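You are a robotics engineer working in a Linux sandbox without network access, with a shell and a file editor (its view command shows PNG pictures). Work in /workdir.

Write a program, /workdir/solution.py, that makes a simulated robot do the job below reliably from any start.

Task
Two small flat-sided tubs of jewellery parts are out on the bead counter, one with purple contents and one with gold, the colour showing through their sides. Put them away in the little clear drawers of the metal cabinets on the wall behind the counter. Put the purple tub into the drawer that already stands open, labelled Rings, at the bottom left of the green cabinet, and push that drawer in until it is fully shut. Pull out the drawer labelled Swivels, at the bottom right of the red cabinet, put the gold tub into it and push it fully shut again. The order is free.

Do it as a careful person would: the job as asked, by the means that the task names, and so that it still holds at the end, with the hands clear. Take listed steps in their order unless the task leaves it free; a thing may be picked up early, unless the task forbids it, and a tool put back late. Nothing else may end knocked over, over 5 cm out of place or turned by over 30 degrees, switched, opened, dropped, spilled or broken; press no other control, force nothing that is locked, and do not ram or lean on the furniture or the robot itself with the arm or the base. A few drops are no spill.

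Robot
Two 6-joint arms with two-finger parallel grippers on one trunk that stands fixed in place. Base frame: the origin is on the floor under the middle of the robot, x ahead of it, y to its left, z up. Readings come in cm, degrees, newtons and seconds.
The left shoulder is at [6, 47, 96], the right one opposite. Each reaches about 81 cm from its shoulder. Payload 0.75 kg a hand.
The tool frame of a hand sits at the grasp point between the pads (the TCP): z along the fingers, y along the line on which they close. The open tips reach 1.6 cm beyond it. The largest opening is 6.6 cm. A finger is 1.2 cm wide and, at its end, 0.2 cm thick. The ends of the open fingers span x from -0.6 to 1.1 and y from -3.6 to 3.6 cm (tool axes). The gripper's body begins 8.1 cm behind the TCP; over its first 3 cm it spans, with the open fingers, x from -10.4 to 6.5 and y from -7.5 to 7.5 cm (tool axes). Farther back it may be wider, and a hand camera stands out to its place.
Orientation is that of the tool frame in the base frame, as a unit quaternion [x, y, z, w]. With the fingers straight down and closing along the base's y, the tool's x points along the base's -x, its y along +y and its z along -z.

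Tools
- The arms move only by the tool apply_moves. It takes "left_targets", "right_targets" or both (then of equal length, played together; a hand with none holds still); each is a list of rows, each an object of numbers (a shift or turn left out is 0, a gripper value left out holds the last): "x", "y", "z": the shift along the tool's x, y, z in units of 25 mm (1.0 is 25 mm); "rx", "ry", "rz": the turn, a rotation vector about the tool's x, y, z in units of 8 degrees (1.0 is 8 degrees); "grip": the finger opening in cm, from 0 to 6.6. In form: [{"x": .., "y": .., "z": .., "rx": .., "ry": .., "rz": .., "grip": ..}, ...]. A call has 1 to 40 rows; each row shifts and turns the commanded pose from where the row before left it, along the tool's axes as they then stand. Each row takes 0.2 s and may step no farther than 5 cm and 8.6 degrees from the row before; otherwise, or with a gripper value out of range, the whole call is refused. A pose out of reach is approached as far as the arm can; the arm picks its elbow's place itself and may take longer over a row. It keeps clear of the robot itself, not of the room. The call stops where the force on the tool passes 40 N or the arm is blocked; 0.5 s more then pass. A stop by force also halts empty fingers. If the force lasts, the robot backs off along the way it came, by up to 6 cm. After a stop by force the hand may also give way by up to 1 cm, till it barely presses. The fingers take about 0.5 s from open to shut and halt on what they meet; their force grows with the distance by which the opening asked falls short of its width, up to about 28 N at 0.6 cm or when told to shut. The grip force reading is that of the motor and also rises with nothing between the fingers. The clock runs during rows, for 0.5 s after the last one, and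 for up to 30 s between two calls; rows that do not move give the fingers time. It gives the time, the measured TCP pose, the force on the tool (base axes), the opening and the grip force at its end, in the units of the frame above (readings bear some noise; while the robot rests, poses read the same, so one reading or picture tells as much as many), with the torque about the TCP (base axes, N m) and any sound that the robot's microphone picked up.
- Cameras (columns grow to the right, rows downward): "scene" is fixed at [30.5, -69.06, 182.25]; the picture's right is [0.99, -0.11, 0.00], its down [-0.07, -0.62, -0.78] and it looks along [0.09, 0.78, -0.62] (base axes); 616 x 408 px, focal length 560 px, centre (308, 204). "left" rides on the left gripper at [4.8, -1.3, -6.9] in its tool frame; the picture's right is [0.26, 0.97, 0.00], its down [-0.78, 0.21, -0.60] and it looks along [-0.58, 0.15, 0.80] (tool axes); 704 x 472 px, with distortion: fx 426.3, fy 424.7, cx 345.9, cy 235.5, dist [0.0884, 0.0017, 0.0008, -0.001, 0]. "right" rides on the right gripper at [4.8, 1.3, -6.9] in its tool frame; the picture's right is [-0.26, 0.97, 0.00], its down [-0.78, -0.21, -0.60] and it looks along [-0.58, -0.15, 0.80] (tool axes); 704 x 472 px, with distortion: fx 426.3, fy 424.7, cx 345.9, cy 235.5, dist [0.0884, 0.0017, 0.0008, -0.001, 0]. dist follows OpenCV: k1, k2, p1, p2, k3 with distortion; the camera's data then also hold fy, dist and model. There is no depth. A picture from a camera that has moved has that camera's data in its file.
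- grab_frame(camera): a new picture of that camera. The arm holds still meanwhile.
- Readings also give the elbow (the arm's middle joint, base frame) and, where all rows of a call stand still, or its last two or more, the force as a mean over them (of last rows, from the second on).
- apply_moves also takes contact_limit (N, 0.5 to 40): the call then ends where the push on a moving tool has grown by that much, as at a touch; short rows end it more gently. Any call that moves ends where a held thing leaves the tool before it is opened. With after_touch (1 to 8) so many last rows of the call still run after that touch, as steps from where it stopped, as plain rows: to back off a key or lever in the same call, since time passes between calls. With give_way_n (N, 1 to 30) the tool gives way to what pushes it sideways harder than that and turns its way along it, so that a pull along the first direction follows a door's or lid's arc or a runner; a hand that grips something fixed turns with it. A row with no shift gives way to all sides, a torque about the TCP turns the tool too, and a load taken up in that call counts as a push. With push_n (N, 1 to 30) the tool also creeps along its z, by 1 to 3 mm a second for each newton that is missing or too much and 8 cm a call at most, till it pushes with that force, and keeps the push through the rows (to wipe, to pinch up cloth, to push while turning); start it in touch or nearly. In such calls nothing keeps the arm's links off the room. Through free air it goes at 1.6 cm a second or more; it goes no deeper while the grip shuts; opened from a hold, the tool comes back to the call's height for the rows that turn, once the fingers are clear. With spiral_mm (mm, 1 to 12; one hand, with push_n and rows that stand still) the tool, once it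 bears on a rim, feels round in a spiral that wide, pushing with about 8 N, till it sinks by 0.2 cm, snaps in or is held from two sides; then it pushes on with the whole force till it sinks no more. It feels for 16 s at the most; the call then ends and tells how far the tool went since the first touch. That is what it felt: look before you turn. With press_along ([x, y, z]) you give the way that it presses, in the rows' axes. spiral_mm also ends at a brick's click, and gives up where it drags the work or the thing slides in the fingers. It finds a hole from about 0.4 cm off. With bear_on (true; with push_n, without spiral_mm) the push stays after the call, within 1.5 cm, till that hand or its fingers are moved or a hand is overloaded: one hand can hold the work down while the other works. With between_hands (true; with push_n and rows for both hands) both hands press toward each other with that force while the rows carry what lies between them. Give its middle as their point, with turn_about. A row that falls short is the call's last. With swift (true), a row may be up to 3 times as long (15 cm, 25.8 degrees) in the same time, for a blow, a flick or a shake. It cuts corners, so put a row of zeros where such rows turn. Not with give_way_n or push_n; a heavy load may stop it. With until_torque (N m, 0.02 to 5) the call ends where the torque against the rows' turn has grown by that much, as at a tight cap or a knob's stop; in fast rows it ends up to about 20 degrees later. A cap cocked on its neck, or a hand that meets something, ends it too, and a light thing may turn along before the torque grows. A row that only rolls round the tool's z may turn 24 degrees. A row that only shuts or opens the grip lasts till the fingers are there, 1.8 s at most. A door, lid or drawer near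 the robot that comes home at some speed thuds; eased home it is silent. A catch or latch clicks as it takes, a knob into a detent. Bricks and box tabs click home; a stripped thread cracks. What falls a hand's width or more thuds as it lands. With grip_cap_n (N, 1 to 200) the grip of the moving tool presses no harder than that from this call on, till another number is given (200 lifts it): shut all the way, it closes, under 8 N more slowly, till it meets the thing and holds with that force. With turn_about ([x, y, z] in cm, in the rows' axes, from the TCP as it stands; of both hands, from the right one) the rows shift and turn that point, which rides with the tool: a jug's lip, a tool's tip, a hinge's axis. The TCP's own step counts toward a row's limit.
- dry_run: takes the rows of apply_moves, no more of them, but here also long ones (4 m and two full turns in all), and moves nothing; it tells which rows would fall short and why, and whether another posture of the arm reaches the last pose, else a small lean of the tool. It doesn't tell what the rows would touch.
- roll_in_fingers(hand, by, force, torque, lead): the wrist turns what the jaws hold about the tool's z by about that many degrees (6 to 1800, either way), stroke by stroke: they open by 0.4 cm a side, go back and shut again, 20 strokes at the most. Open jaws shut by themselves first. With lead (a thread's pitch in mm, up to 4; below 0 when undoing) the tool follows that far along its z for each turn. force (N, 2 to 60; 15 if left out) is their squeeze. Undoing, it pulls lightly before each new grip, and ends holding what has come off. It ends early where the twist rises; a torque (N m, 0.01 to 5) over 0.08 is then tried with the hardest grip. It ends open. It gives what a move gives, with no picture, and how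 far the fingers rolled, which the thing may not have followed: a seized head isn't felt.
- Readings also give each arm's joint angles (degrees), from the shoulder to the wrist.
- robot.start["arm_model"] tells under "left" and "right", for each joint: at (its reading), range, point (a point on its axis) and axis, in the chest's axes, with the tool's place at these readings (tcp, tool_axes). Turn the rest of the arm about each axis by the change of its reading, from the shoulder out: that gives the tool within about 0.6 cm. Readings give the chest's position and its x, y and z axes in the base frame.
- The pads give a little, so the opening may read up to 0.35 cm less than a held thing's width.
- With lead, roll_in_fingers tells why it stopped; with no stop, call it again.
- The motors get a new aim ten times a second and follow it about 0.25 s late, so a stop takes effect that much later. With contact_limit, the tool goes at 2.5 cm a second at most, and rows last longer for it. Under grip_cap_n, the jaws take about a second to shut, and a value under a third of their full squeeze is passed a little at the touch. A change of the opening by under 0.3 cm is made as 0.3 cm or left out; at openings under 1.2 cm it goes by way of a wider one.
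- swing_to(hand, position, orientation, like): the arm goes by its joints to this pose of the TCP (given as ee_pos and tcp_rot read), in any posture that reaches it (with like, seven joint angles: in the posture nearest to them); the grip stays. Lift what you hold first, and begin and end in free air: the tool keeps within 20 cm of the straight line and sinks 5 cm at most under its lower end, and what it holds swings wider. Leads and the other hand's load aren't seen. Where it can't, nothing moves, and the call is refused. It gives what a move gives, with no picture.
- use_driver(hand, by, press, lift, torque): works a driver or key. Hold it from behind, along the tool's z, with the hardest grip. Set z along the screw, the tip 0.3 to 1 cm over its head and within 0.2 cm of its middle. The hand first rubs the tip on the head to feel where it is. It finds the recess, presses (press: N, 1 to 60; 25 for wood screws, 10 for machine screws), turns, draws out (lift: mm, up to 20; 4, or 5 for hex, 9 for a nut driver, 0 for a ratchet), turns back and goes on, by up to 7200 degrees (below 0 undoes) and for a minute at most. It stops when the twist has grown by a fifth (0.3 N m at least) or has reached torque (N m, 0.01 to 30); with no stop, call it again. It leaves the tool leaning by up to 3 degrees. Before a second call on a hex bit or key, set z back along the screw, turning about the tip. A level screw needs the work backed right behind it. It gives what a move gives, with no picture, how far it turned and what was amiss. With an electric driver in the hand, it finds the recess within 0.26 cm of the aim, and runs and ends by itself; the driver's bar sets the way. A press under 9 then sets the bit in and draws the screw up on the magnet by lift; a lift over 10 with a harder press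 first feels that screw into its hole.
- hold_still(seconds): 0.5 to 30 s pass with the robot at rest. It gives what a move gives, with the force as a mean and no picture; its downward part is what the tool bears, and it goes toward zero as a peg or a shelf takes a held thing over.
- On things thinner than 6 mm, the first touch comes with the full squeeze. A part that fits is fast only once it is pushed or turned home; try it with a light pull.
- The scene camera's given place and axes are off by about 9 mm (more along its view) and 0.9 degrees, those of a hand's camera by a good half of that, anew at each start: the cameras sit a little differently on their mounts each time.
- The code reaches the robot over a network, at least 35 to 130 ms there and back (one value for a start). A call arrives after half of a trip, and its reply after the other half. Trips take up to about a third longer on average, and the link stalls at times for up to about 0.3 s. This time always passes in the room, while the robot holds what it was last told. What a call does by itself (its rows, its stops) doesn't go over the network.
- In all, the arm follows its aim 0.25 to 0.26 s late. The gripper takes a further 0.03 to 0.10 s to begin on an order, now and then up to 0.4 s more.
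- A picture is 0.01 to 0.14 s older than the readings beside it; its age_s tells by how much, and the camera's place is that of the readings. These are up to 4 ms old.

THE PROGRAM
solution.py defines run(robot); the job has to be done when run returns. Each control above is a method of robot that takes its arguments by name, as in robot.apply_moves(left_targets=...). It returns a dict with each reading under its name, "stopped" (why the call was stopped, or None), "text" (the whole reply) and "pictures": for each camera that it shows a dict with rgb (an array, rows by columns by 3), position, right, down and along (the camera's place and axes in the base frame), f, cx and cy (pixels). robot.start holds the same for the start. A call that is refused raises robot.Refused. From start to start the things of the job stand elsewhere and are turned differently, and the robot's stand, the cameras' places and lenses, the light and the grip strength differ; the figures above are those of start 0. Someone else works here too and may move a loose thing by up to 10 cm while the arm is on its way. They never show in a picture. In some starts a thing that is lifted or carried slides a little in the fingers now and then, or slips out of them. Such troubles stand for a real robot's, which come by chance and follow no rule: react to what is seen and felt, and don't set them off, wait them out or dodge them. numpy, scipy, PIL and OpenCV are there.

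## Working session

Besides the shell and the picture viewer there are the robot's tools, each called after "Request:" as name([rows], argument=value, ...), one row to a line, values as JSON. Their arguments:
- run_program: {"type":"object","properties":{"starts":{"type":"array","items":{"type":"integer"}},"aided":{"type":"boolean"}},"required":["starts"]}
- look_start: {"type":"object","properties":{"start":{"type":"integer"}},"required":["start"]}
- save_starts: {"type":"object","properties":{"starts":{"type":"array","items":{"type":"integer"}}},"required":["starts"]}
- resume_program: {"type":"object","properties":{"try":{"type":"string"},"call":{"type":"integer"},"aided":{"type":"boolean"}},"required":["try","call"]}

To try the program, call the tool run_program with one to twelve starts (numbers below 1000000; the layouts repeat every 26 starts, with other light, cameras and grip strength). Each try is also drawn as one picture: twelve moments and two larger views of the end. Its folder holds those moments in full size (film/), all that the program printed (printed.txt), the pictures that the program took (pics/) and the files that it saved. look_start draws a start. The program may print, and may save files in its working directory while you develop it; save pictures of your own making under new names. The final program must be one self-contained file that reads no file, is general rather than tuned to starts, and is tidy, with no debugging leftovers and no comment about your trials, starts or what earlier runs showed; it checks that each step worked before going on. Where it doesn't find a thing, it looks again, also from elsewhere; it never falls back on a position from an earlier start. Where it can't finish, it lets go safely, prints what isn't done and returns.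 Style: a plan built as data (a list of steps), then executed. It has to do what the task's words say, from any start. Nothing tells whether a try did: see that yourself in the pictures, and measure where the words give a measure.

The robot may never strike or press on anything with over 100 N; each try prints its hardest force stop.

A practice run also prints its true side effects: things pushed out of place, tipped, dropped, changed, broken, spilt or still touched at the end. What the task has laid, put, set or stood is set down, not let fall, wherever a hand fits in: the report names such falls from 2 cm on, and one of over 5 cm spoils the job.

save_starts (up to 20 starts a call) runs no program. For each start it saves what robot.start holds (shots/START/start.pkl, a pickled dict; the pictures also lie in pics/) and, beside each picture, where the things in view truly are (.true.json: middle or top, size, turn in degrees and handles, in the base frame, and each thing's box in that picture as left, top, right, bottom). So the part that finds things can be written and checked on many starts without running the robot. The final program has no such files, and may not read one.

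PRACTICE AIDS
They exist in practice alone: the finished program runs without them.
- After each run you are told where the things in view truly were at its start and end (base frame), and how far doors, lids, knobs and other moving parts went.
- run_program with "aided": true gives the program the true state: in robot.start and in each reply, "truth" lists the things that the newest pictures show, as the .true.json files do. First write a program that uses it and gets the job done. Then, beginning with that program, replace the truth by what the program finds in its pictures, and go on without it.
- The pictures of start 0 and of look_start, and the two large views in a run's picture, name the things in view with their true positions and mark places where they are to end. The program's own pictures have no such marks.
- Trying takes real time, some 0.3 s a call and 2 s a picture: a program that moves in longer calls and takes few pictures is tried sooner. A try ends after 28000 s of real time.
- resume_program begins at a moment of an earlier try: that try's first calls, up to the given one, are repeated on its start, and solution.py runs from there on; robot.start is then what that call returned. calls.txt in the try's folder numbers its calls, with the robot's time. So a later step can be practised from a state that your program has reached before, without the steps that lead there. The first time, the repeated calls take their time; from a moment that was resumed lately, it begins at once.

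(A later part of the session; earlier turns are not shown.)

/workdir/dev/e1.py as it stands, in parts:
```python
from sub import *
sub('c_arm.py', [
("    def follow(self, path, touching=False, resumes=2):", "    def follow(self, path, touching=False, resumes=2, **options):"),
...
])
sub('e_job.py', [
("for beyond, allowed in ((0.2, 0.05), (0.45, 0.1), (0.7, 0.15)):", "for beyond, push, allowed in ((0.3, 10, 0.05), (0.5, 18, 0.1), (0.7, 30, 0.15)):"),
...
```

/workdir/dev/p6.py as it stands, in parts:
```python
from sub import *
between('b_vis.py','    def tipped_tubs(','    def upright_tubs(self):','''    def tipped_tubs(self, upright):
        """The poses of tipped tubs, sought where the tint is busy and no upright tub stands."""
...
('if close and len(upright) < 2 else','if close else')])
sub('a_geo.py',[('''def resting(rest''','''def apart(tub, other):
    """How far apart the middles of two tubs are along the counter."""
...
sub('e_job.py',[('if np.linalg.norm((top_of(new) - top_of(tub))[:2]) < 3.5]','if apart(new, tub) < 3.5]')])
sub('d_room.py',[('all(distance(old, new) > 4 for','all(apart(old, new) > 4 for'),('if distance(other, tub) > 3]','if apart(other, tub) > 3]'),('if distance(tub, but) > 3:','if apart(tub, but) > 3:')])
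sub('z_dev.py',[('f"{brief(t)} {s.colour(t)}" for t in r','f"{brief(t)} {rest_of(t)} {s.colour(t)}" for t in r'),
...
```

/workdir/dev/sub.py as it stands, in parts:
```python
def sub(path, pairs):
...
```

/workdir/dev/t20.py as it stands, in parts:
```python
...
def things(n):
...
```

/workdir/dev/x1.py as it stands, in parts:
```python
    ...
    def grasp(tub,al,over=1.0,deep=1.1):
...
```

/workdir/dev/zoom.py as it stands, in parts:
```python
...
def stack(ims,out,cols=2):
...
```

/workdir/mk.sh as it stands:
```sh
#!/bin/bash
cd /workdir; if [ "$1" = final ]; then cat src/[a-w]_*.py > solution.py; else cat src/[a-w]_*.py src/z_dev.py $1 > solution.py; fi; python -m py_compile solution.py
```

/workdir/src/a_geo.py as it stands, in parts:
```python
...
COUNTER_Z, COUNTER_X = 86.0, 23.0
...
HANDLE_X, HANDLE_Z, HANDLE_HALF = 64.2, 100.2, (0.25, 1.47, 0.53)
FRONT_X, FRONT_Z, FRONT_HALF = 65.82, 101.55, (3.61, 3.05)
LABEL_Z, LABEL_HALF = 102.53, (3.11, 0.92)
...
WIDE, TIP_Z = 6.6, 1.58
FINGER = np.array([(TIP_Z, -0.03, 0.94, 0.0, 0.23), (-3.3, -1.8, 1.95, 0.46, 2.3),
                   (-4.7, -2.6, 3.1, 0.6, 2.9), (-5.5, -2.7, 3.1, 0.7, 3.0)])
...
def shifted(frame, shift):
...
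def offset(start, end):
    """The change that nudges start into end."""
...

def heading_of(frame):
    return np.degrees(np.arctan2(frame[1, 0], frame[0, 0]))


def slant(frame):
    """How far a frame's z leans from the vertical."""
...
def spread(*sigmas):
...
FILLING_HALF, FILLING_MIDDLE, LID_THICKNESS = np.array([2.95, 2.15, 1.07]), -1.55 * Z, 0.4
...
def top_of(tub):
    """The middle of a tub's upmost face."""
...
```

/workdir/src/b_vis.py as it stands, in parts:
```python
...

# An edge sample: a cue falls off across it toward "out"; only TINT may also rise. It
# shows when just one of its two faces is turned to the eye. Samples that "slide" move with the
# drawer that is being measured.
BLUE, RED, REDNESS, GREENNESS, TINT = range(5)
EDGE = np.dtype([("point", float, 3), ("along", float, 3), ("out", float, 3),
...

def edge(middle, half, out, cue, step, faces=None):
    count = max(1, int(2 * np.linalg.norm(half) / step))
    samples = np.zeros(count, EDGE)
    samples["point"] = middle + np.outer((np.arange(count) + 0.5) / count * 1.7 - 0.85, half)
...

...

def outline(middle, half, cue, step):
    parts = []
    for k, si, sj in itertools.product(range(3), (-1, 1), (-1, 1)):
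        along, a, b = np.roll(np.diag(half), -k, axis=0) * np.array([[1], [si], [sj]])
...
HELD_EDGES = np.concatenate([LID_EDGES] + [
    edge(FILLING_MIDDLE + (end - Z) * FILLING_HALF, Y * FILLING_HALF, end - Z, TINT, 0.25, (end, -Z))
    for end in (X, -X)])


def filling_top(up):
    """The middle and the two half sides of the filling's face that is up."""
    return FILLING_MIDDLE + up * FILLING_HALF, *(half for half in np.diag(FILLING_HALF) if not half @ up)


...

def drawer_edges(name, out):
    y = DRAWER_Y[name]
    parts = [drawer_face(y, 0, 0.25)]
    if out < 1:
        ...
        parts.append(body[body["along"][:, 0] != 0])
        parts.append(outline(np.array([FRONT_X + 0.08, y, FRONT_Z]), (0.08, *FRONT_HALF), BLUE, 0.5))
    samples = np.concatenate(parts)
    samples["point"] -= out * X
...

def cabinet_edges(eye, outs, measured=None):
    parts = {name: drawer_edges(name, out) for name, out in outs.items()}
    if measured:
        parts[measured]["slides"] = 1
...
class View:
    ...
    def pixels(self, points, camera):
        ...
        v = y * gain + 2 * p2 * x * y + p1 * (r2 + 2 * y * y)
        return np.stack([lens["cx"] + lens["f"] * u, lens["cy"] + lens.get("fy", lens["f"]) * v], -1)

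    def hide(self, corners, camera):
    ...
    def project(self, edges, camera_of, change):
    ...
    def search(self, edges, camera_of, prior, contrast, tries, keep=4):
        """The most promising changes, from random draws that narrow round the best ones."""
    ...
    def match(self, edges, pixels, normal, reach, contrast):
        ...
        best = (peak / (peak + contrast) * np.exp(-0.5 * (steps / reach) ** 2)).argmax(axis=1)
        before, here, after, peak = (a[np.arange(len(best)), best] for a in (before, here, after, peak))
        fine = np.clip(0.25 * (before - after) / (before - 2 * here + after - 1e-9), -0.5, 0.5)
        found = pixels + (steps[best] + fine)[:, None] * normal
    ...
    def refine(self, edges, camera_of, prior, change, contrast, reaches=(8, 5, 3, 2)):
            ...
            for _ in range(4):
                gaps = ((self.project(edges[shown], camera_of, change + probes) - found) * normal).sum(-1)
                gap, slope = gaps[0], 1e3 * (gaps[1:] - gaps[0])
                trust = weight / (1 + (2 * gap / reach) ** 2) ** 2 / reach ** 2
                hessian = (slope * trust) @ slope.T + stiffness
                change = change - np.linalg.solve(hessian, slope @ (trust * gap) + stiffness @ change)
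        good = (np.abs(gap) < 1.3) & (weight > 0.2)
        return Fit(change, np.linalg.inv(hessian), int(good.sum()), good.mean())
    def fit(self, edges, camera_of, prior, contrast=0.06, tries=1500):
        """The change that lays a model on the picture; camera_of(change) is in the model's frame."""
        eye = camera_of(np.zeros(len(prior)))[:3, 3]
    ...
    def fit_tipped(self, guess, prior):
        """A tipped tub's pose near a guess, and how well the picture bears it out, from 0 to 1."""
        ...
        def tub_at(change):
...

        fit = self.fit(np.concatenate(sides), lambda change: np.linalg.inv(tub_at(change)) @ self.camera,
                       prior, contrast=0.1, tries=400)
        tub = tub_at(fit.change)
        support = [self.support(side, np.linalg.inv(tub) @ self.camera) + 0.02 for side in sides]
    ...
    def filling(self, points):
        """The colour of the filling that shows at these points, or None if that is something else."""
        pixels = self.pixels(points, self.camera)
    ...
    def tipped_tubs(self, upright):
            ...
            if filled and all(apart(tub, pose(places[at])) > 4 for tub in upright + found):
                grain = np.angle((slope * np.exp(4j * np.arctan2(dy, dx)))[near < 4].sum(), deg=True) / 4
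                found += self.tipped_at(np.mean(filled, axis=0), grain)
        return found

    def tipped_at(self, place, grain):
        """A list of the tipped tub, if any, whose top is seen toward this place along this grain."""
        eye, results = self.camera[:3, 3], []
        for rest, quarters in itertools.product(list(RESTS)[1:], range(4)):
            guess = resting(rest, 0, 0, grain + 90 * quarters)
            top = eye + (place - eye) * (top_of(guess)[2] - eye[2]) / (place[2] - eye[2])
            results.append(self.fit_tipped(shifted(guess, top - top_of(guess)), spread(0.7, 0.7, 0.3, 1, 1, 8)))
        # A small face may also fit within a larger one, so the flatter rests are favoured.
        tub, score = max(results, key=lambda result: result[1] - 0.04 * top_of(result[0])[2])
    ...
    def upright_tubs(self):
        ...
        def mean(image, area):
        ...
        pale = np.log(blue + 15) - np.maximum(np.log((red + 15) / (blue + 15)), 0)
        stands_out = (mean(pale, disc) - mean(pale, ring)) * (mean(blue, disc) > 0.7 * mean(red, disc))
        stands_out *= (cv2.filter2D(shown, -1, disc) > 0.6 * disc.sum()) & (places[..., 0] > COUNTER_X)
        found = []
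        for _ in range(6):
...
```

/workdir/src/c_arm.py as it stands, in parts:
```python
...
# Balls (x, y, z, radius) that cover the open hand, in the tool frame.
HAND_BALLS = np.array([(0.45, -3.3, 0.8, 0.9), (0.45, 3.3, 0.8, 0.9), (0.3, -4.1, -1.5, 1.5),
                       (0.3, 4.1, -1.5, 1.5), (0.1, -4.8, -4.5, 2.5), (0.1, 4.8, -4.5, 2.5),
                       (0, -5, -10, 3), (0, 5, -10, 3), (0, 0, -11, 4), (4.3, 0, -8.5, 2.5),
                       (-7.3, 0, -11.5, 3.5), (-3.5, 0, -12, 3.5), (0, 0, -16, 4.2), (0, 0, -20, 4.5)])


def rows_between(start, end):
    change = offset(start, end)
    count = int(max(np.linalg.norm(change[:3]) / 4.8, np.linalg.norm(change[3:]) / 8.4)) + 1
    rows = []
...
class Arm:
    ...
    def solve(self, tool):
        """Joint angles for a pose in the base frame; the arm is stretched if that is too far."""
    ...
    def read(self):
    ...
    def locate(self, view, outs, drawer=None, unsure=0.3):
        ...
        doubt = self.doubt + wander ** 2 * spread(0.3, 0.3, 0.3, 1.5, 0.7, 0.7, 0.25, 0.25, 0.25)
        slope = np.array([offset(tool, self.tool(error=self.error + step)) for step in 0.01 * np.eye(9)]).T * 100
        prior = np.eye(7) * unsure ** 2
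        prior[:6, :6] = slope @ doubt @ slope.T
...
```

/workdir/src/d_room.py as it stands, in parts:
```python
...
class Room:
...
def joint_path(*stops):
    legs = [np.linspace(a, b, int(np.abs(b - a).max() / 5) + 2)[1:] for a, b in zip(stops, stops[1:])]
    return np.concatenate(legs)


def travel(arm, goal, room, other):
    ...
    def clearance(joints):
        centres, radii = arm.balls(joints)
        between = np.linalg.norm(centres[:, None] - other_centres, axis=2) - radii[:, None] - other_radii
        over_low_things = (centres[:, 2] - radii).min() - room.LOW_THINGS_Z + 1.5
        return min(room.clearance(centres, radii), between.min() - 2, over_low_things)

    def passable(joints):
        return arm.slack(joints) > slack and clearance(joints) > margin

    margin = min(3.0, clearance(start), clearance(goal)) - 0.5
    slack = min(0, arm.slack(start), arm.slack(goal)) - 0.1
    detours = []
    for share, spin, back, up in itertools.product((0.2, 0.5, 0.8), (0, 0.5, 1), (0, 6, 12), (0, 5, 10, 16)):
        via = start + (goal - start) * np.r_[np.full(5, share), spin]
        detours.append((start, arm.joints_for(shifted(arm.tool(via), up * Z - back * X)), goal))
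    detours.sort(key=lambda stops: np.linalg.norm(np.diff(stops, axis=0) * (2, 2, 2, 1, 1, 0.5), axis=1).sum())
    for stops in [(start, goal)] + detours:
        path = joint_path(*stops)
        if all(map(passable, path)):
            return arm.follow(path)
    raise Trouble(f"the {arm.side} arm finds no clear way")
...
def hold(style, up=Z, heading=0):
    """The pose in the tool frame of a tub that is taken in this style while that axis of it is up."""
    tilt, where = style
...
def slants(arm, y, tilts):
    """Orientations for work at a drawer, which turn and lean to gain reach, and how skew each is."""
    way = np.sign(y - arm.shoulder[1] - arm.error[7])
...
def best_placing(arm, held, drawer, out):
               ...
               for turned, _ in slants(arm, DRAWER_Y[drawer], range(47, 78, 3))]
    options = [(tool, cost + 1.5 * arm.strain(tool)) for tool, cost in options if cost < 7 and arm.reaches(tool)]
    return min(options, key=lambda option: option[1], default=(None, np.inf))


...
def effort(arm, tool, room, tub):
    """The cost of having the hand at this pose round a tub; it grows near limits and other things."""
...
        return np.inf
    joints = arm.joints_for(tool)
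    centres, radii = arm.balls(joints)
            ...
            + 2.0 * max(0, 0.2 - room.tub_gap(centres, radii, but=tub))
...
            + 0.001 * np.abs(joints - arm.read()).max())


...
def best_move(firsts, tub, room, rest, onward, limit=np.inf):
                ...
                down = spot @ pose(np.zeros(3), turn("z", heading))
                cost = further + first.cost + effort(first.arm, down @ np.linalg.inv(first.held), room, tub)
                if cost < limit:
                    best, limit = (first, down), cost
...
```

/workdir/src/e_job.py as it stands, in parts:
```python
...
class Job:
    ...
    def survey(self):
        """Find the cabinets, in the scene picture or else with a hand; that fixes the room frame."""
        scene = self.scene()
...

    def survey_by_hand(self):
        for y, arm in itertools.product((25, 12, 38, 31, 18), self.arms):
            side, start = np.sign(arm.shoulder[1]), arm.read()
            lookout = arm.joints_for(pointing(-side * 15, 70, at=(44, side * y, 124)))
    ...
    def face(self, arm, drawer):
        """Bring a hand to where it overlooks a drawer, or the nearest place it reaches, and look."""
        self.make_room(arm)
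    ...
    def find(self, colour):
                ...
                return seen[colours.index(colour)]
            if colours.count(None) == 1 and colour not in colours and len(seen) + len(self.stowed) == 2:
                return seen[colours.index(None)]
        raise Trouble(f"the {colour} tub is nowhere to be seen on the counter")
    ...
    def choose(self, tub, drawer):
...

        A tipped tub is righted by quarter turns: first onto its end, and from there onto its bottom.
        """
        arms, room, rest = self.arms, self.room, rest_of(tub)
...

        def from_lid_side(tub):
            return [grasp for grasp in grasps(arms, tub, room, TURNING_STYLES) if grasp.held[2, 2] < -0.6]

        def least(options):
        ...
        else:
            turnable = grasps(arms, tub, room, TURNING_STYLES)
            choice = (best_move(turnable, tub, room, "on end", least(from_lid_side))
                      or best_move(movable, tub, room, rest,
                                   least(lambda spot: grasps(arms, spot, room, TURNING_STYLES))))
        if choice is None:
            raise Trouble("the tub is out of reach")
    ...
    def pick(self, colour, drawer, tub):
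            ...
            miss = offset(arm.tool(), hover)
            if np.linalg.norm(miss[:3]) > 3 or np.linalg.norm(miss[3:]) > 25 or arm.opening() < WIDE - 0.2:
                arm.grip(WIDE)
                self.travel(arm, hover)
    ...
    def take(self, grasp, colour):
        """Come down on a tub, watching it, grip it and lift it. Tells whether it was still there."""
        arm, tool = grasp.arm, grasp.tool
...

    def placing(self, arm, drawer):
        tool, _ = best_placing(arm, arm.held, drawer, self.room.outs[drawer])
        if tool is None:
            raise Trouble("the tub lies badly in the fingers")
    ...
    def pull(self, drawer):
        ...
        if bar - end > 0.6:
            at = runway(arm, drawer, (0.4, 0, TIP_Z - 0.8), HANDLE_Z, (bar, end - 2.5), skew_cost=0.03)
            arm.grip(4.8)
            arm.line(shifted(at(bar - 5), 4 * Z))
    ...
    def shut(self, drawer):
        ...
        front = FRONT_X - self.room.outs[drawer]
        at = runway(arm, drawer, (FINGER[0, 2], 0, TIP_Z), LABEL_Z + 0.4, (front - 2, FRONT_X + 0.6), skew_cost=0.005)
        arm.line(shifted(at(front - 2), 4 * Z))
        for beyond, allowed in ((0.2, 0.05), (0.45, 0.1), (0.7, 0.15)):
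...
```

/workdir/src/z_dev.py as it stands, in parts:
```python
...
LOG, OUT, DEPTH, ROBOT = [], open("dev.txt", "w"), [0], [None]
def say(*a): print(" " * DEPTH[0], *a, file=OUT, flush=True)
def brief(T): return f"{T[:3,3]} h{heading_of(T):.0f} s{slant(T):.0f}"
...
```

```bash
cd /workdir/dev && python - <<'EOF'
from sub import *
sub('a_geo.py', [
('''def heading_of(frame):
    return np.degrees(np.arctan2(frame[1, 0], frame[0, 0]))


''', ''),
])
sub('z_dev.py', [("def say(*a)", "def heading_of(frame): return np.degrees(np.arctan2(frame[1, 0], frame[0, 0]))\ndef say(*a)")])
open('lib.py','a').write("def heading_of(frame): return np.degrees(np.arctan2(frame[1, 0], frame[0, 0]))\n")
sub('b_vis.py', [
('''# An edge sample: a cue falls off across it toward "out"; only TINT may also rise. It
# shows when just one of its two faces is turned to the eye. Samples that "slide" move with the
# drawer that is being measured.
''','''# An edge sample: a colour cue falls off across it toward "out" (TINT may also rise). It shows when
# just one of its two faces is turned to the eye. Samples that "slide" move with the drawer that is
# being measured.
'''),
('''def edge(middle, half, out, cue, step, faces=None):
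''','''def edge(middle, half, out, cue, step, faces=None):
    """Samples along the line from middle - half to middle + half."""
'''),
('''def outline(middle, half, cue, step):
''','''def outline(middle, half, cue, step):
    """The twelve edges of an upright box."""
'''),
('''    edge(FILLING_MIDDLE + (end - Z) * FILLING_HALF, Y * FILLING_HALF, end - Z, TINT, 0.25, (end, -Z))
    for end in (X, -X)])
''','''    edge(FILLING_MIDDLE + (end - Z) * FILLING_HALF, Y * FILLING_HALF, end - Z,
         TINT, 0.25, (end, -Z))
    for end in (X, -X)])
'''),
('''    return FILLING_MIDDLE + up * FILLING_HALF, *(half for half in np.diag(FILLING_HALF) if not half @ up)
''','''    a, b = (half for half in np.diag(FILLING_HALF) if not half @ up)
    return FILLING_MIDDLE + up * FILLING_HALF, a, b
'''),
('''def drawer_edges(name, out):
''','''def drawer_edges(name, out):
    """One of the two drawers of the job, drawn out this far."""
'''),
('''        parts.append(outline(np.array([FRONT_X + 0.08, y, FRONT_Z]), (0.08, *FRONT_HALF), BLUE, 0.5))
''','''        front = np.array([FRONT_X + 0.08, y, FRONT_Z])
        parts.append(outline(front, (0.08, *FRONT_HALF), BLUE, 0.5))
'''),
('''def cabinet_edges(eye, outs, measured=None):
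''','''def cabinet_edges(eye, outs, measured=None):
    """What the eye sees of both cabinets while the drawers of the job are out this far."""
'''),
('''        return np.stack([lens["cx"] + lens["f"] * u, lens["cy"] + lens.get("fy", lens["f"]) * v], -1)
''','''        fx, fy = lens["f"], lens.get("fy", lens["f"])
        return np.stack([lens["cx"] + fx * u, lens["cy"] + fy * v], axis=-1)
'''),
('''        before, here, after, peak = (a[np.arange(len(best)), best] for a in (before, here, after, peak))
''','''        chosen = np.arange(len(best)), best
        before, here, after, peak = before[chosen], here[chosen], after[chosen], peak[chosen]
'''),
('''                gaps = ((self.project(edges[shown], camera_of, change + probes) - found) * normal).sum(-1)
''','''                probed = self.project(edges[shown], camera_of, change + probes)
                gaps = ((probed - found) * normal).sum(axis=-1)
'''),
('''                change = change - np.linalg.solve(hessian, slope @ (trust * gap) + stiffness @ change)
''','''                gradient = slope @ (trust * gap) + stiffness @ change
                change = change - np.linalg.solve(hessian, gradient)
'''),
('''"""The change that lays a model on the picture; camera_of(change) is in the model's frame."""''',
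 '''"""The change that lays a model on the picture; camera_of gives poses in its frame."""'''),
('''        fit = self.fit(np.concatenate(sides), lambda change: np.linalg.inv(tub_at(change)) @ self.camera,
                       prior, contrast=0.1, tries=400)
''','''        def camera_of(change):
            return np.linalg.inv(tub_at(change)) @ self.camera

        fit = self.fit(np.concatenate(sides), camera_of, prior, contrast=0.1, tries=400)
'''),
('''"""The colour of the filling that shows at these points, or None if that is something else."""''',
 '''"""The colour of the filling that shows at these points, or None if it is no filling."""'''),
('''                grain = np.angle((slope * np.exp(4j * np.arctan2(dy, dx)))[near < 4].sum(), deg=True) / 4
                found += self.tipped_at(np.mean(filled, axis=0), grain)
''','''                squareness = (slope * np.exp(4j * np.arctan2(dy, dx)))[near < 4].sum()
                found += self.tipped_at(np.mean(filled, axis=0), np.angle(squareness, deg=True) / 4)
'''),
('''"""A list of the tipped tub, if any, whose top is seen toward this place along this grain."""
        eye, results = self.camera[:3, 3], []
''','''"""A list of the tipped tub, if any, that is seen toward this place, along this grain."""
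        eye, prior, results = self.camera[:3, 3], spread(0.7, 0.7, 0.3, 1, 1, 8), []
'''),
('''            results.append(self.fit_tipped(shifted(guess, top - top_of(guess)), spread(0.7, 0.7, 0.3, 1, 1, 8)))
''','''            results.append(self.fit_tipped(shifted(guess, top - top_of(guess)), prior))
'''),
('''        stands_out = (mean(pale, disc) - mean(pale, ring)) * (mean(blue, disc) > 0.7 * mean(red, disc))
        stands_out *= (cv2.filter2D(shown, -1, disc) > 0.6 * disc.sum()) & (places[..., 0] > COUNTER_X)
''','''        stands_out = mean(pale, disc) - mean(pale, ring)
        stands_out *= (mean(blue, disc) > 0.7 * mean(red, disc)) & (places[..., 0] > COUNTER_X)
        stands_out *= cv2.filter2D(shown, -1, disc) > 0.6 * disc.sum()
'''),
])
sub('c_arm.py', [
('''HAND_BALLS = np.array([(0.45, -3.3, 0.8, 0.9), (0.45, 3.3, 0.8, 0.9), (0.3, -4.1, -1.5, 1.5),
                       (0.3, 4.1, -1.5, 1.5), (0.1, -4.8, -4.5, 2.5), (0.1, 4.8, -4.5, 2.5),
                       (0, -5, -10, 3), (0, 5, -10, 3), (0, 0, -11, 4), (4.3, 0, -8.5, 2.5),
                       (-7.3, 0, -11.5, 3.5), (-3.5, 0, -12, 3.5), (0, 0, -16, 4.2), (0, 0, -20, 4.5)])
''','''HAND_BALLS = np.array([
    (0.45, -3.3, 0.8, 0.9), (0.45, 3.3, 0.8, 0.9), (0.3, -4.1, -1.5, 1.5), (0.3, 4.1, -1.5, 1.5),
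    (0.1, -4.8, -4.5, 2.5), (0.1, 4.8, -4.5, 2.5), (0, -5, -10, 3), (0, 5, -10, 3), (0, 0, -11, 4),
    (4.3, 0, -8.5, 2.5), (-7.3, 0, -11.5, 3.5), (-3.5, 0, -12, 3.5), (0, 0, -16, 4.2),
    (0, 0, -20, 4.5)])
'''),
('''def rows_between(start, end):
''','''def rows_between(start, end):
    """The rows of apply_moves that take the commanded pose from start to end."""
'''),
('''        slope = np.array([offset(tool, self.tool(error=self.error + step)) for step in 0.01 * np.eye(9)]).T * 100
''','''        probes = [self.tool(error=self.error + step) for step in 0.01 * np.eye(9)]
        slope = 100 * np.array([offset(tool, probe) for probe in probes]).T
'''),
])
sub('d_room.py', [
('''    legs = [np.linspace(a, b, int(np.abs(b - a).max() / 5) + 2)[1:] for a, b in zip(stops, stops[1:])]
    return np.concatenate(legs)
''','''    return np.concatenate([np.linspace(start, end, int(np.abs(end - start).max() / 5) + 2)[1:]
                           for start, end in zip(stops, stops[1:])])
'''),
('''        between = np.linalg.norm(centres[:, None] - other_centres, axis=2) - radii[:, None] - other_radii
''','''        between = (np.linalg.norm(centres[:, None] - other_centres, axis=2)
                   - radii[:, None] - other_radii)
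'''),
('''    def passable(joints):
        return arm.slack(joints) > slack and clearance(joints) > margin

    margin = min(3.0, clearance(start), clearance(goal)) - 0.5
    slack = min(0, arm.slack(start), arm.slack(goal)) - 0.1
    detours = []
    for share, spin, back, up in itertools.product((0.2, 0.5, 0.8), (0, 0.5, 1), (0, 6, 12), (0, 5, 10, 16)):
        via = start + (goal - start) * np.r_[np.full(5, share), spin]
        detours.append((start, arm.joints_for(shifted(arm.tool(via), up * Z - back * X)), goal))
    detours.sort(key=lambda stops: np.linalg.norm(np.diff(stops, axis=0) * (2, 2, 2, 1, 1, 0.5), axis=1).sum())
    for stops in [(start, goal)] + detours:
        path = joint_path(*stops)
        if all(map(passable, path)):
''','''    def detour(share, spin, back, up):
        via = start + (goal - start) * np.r_[np.full(5, share), spin]
        return start, arm.joints_for(shifted(arm.tool(via), up * Z - back * X)), goal

    def length(stops):
        return np.linalg.norm(np.diff(stops, axis=0) * (2, 2, 2, 1, 1, 0.5), axis=1).sum()

    margin = min(3.0, clearance(start), clearance(goal)) - 0.5
    slack = min(0, arm.slack(start), arm.slack(goal)) - 0.1
    shapes = itertools.product((0.2, 0.5, 0.8), (0, 0.5, 1), (0, 6, 12), (0, 5, 10, 16))
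    for stops in [(start, goal)] + sorted(itertools.starmap(detour, shapes), key=length):
        path = joint_path(*stops)
        if all(arm.slack(joints) > slack and clearance(joints) > margin for joints in path):
'''),
('''"""The pose in the tool frame of a tub that is taken in this style while that axis of it is up."""''',
 '''"""The pose in the tool frame of a tub that is taken in this style with that axis of it up."""'''),
('''"""Orientations for work at a drawer, which turn and lean to gain reach, and how skew each is."""''',
 '''"""Orientations for work at a drawer, turned and leant to gain reach, and how skew each is."""'''),
('''    options = [(tool, cost + 1.5 * arm.strain(tool)) for tool, cost in options if cost < 7 and arm.reaches(tool)]
''','''    options = [(tool, cost + 1.5 * arm.strain(tool))
               for tool, cost in options if cost < 7 and arm.reaches(tool)]
'''),
('''    """The cost of having the hand at this pose round a tub; it grows near limits and other things."""
    if tool[2, 2] > -0.45 or not arm.reaches(tool, shifted(tool, 4 * Z), arm.above(tool, 12), slack=1.5):
        return np.inf
''','''    """The cost of this pose of the hand round a tub; it grows near limits and other things."""
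    if tool[2, 2] > -0.45:
        return np.inf
    if not arm.reaches(tool, shifted(tool, 4 * Z), arm.above(tool, 12), slack=1.5):
        return np.inf
'''),
('''            + 0.02 * max(0, 12 - arm.slack(joints)) + max(0, 3 - arm.slack(joints)) + 0.4 * arm.strain(tool)
            + 0.001 * np.abs(joints - arm.read()).max())
''','''            + 0.02 * max(0, 12 - arm.slack(joints)) + max(0, 3 - arm.slack(joints))
            + 0.4 * arm.strain(tool) + 0.001 * np.abs(joints - arm.read()).max())
'''),
('''                cost = further + first.cost + effort(first.arm, down @ np.linalg.inv(first.held), room, tub)
''','''                tool = down @ np.linalg.inv(first.held)
                cost = further + first.cost + effort(first.arm, tool, room, tub)
'''),
])
sub('e_job.py', [
('''"""Find the cabinets, in the scene picture or else with a hand; that fixes the room frame."""''',
 '''"""Fix the room frame by the cabinets, as the scene camera or else a hand sees them."""'''),
('''    def survey_by_hand(self):
''','''    def survey_by_hand(self):
        """The shift into the room frame, from the first lookout that shows the open drawer."""
'''),
('''"""Bring a hand to where it overlooks a drawer, or the nearest place it reaches, and look."""''',
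 '''"""Bring a hand to where it overlooks a drawer, or as near as it reaches, and look."""'''),
('''            if colours.count(None) == 1 and colour not in colours and len(seen) + len(self.stowed) == 2:
''','''            all_seen = len(seen) + len(self.stowed) == 2
            if all_seen and colours.count(None) == 1 and colour not in colours:
'''),
('''        A tipped tub is righted by quarter turns: first onto its end, and from there onto its bottom.
''','''        A tipped tub is righted by quarter turns: first onto its end, and then onto its bottom.
'''),
('''        def from_lid_side(tub):
            return [grasp for grasp in grasps(arms, tub, room, TURNING_STYLES) if grasp.held[2, 2] < -0.6]
''','''        def turning(tub):
            return grasps(arms, tub, room, TURNING_STYLES)

        def from_lid_side(tub):
            return [grasp for grasp in turning(tub) if grasp.held[2, 2] < -0.6]
'''),
('''            turnable = grasps(arms, tub, room, TURNING_STYLES)
            choice = (best_move(turnable, tub, room, "on end", least(from_lid_side))
                      or best_move(movable, tub, room, rest,
                                   least(lambda spot: grasps(arms, spot, room, TURNING_STYLES))))
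''','''            choice = (best_move(turning(tub), tub, room, "on end", least(from_lid_side))
                      or best_move(movable, tub, room, rest, least(turning)))
'''),
('''            if np.linalg.norm(miss[:3]) > 3 or np.linalg.norm(miss[3:]) > 25 or arm.opening() < WIDE - 0.2:
''','''            away = np.linalg.norm(miss[:3]) > 3 or np.linalg.norm(miss[3:]) > 25
            if away or arm.opening() < WIDE - 0.2:
'''),
('''"""Come down on a tub, watching it, grip it and lift it. Tells whether it was still there."""''',
 '''"""Come down on a tub, watching it, and lift it. Tells whether it was still there."""'''),
('''            at = runway(arm, drawer, (0.4, 0, TIP_Z - 0.8), HANDLE_Z, (bar, end - 2.5), skew_cost=0.03)
''','''            pads = (0.4, 0, TIP_Z - 0.8)
            at = runway(arm, drawer, pads, HANDLE_Z, (bar, end - 2.5), skew_cost=0.03)
'''),
('''        at = runway(arm, drawer, (FINGER[0, 2], 0, TIP_Z), LABEL_Z + 0.4, (front - 2, FRONT_X + 0.6), skew_cost=0.005)
''','''        tips = (FINGER[0, 2], 0, TIP_Z)
        at = runway(arm, drawer, tips, LABEL_Z + 0.4, (front - 2, FRONT_X + 0.6), skew_cost=0.005)
'''),
('''    def placing(self, arm, drawer):
''','''    def placing(self, arm, drawer):
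        """The tool pose at which to let go of the held tub in a drawer."""
'''),
])
EOF
cd ..; ./mk.sh final; awk 'length>100{print FILENAME": "FNR": "$0}' src/[a-w]_*.py; sed -n '/^TRIES/,$p' src/e_job.py
```

```text
TRIES = 6
PLAN = [
    ("find the cabinets", Job.survey),
    ("put the purple tub into the Rings drawer", Job.stow, "purple", "Rings"),
    ("shut the Rings drawer", Job.shut, "Rings"),
    ("pull out the Swivels drawer", Job.pull, "Swivels"),
    ("put the gold tub into the Swivels drawer", Job.stow, "gold", "Swivels"),
    ("shut the Swivels drawer", Job.shut, "Swivels"),
    ("take the hands clear", Job.rest),
]


def carry_out(job, words, step, *arguments):
    """Run one step of the plan, trying again after a trouble. Tells whether it is done."""
    for _ in range(TRIES):
        try:
            step(job, *arguments)
            return True
        except (Trouble, job.robot.Refused) as trouble:
            print(f"Trying to {words}: {trouble}.")
        for _ in range(2):
            try:
                job.recover()
                break
            except (Trouble, job.robot.Refused) as trouble:
                print(f"Letting go and backing off: {trouble}.")
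    return False


def run(robot):
    job = Job(robot)
    for index, entry in enumerate(PLAN):
        if not carry_out(job, *entry):
            clear = entry is not PLAN[-1] and carry_out(job, *PLAN[-1])
            left = PLAN[index:-1] if clear else PLAN[index:]
            print("Not done:", "; ".join(words for words, *_ in left) + ".")
            return
    print("Both tubs are put away and both drawers are shut.")
```

```bash
cd /workdir && python - <<'EOF'
import glob,re,numpy as np
R=[];H=[];Lc=[];N=[]
for d in sorted(glob.glob('/workdir/runs/01[89]*_start*/dev.txt')+glob.glob('/workdir/runs/02[0-4]*_start*/dev.txt')):
    name=d.split('/')[3]
    for l in open(d):
        m=re.search(r'#(\d+) lid n(\d+) (\S+) change \[(.*?)\] at \[(.*?)\] h(\S+) s(\d+)',l)
        if m:
            p=np.array(m.group(5).split(),float)
            (R if p[2]>95 else N).append((int(m.group(2)),float(m.group(3)),int(m.group(7)),name,m.group(1),p.tolist()))
        m=re.search(r'#(\d+) held n(\d+) (\S+)',l)
        if m: H.append((float(m.group(3)),int(m.group(2)),name,m.group(1)))
        m=re.search(r'#(\d+) t\d+ locate (\S+) (\S+) n(\d+) (\S+)',l)
        if m: Lc.append((float(m.group(5)),int(m.group(4)),name,m.group(1),m.group(2)))
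print(len(R)); [print(r) for r in sorted(R)[:16]]
print('near',len(N)); [print(r) for r in sorted(N)[:8]]
print('held',len(H),sorted(H)[:14]); print('loc',len(Lc),sorted(Lc)[:8], sorted(Lc,key=lambda r:r[1])[:8])
EOF
```

```text
80
(18, 0.21, 0, '018_start0', '30', [62.69, 14.0, 101.55])
(18, 0.21, 0, '020_start40', '4', [62.45, 0.0, 101.55])
(40, 0.47, 0, '018_start11', '20', [62.33, 12.22, 101.67])
(40, 0.47, 0, '018_start18', '10', [62.36, -1.76, 101.66])
(41, 0.48, 0, '018_start17', '9', [62.57, 1.67, 101.64])
(41, 0.48, 1, '019_start23', '12', [62.39, 1.66, 101.63])
(42, 0.49, 0, '019_start23', '6', [62.49, 1.59, 101.61])
(43, 0.5, 0, '018_start18', '20', [62.45, -0.67, 101.58])
(43, 0.5, 0, '021_start60', '6', [62.54, -0.42, 101.59])
(71, 0.83, 1, '019_start36', '24', [58.69, 14.03, 101.35])
(79, 0.92, 0, '024_start33', '26', [58.74, 13.98, 101.14])
(80, 0.93, 1, '018_start33', '8', [58.48, 0.02, 101.17])
(80, 0.93, 1, '019_start23', '38', [58.77, 14.14, 101.29])
(83, 0.97, 1, '018_start18', '44', [58.64, 13.92, 101.38])
(83, 0.97, 1, '018_start19', '26', [58.67, 13.98, 101.33])
(83, 0.97, 1, '019_start23', '22', [60.06, -0.51, 101.34])
near 87
(3, 0.03, 0, '019_start25', '3', [29.51, -1.76, 88.77])
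(5, 0.06, 0, '018_start0', '4', [39.0, -5.72, 88.62])
(5, 0.06, 0, '023_start43', '5', [29.23, -5.52, 88.65])
(8, 0.09, 0, '018_start28', '19', [36.53, 19.92, 88.54])
(12, 0.14, 0, '019_start27', '18', [27.96, 10.27, 88.36])
(20, 0.23, 0, '018_start6', '25', [29.95, 12.95, 88.38])
(70, 0.81, 0, '020_start40', '28', [40.24, 7.64, 88.49])
(72, 0.84, 1, '018_start19', '6', [29.9, -5.51, 88.74])
held 248 [(0.59, 45, '018_start18', '7'), (0.64, 45, '018_start18', '17'), (0.7, 43, '018_start0', '11'), (0.75, 66, '021_start44', '7'), (0.75, 67, '019_start35', '7'), (0.76, 54, '018_start19', '10'), (0.8, 57, '018_start19', '9'), (0.8, 70, '019_start36', '4'), (0.82, 60, '018_start33', '6'), (0.82, 72, '019_start29', '4'), (0.82, 78, '019_start29', '21'), (0.83, 57, '018_start28', '26'), (0.83, 72, '021_start44', '22'), (0.83, 73, '024_start33', '8')]
loc 671 [(0.39, 88, '018_start11', '7', 'Rings'), (0.42, 110, '018_start11', '27', 'Swivels'), (0.42, 110, '018_start6', '33', 'Swivels'), (0.43, 120, '021_start44', '8', 'Rings'), (0.44, 115, '019_start31', '24', 'Swivels'), (0.44, 130, '018_start33', '7', 'Rings'), (0.45, 107, '019_start27', '7', 'Rings'), (0.45, 112, '019_start35', '26', 'Swivels')] [(0.63, 51, '020_start38', '13', 'None'), (0.63, 54, '019_start31', '13', 'None'), (0.68, 56, '019_start35', '17', 'None'), (0.63, 57, '018_start16', '13', 'None'), (0.63, 59, '021_start45', '15', 'None'), (0.72, 61, '020_start39', '13', 'None'), (0.6, 62, '019_start25', '16', 'None'), (0.67, 62, '020_start42', '14', 'None')]
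```

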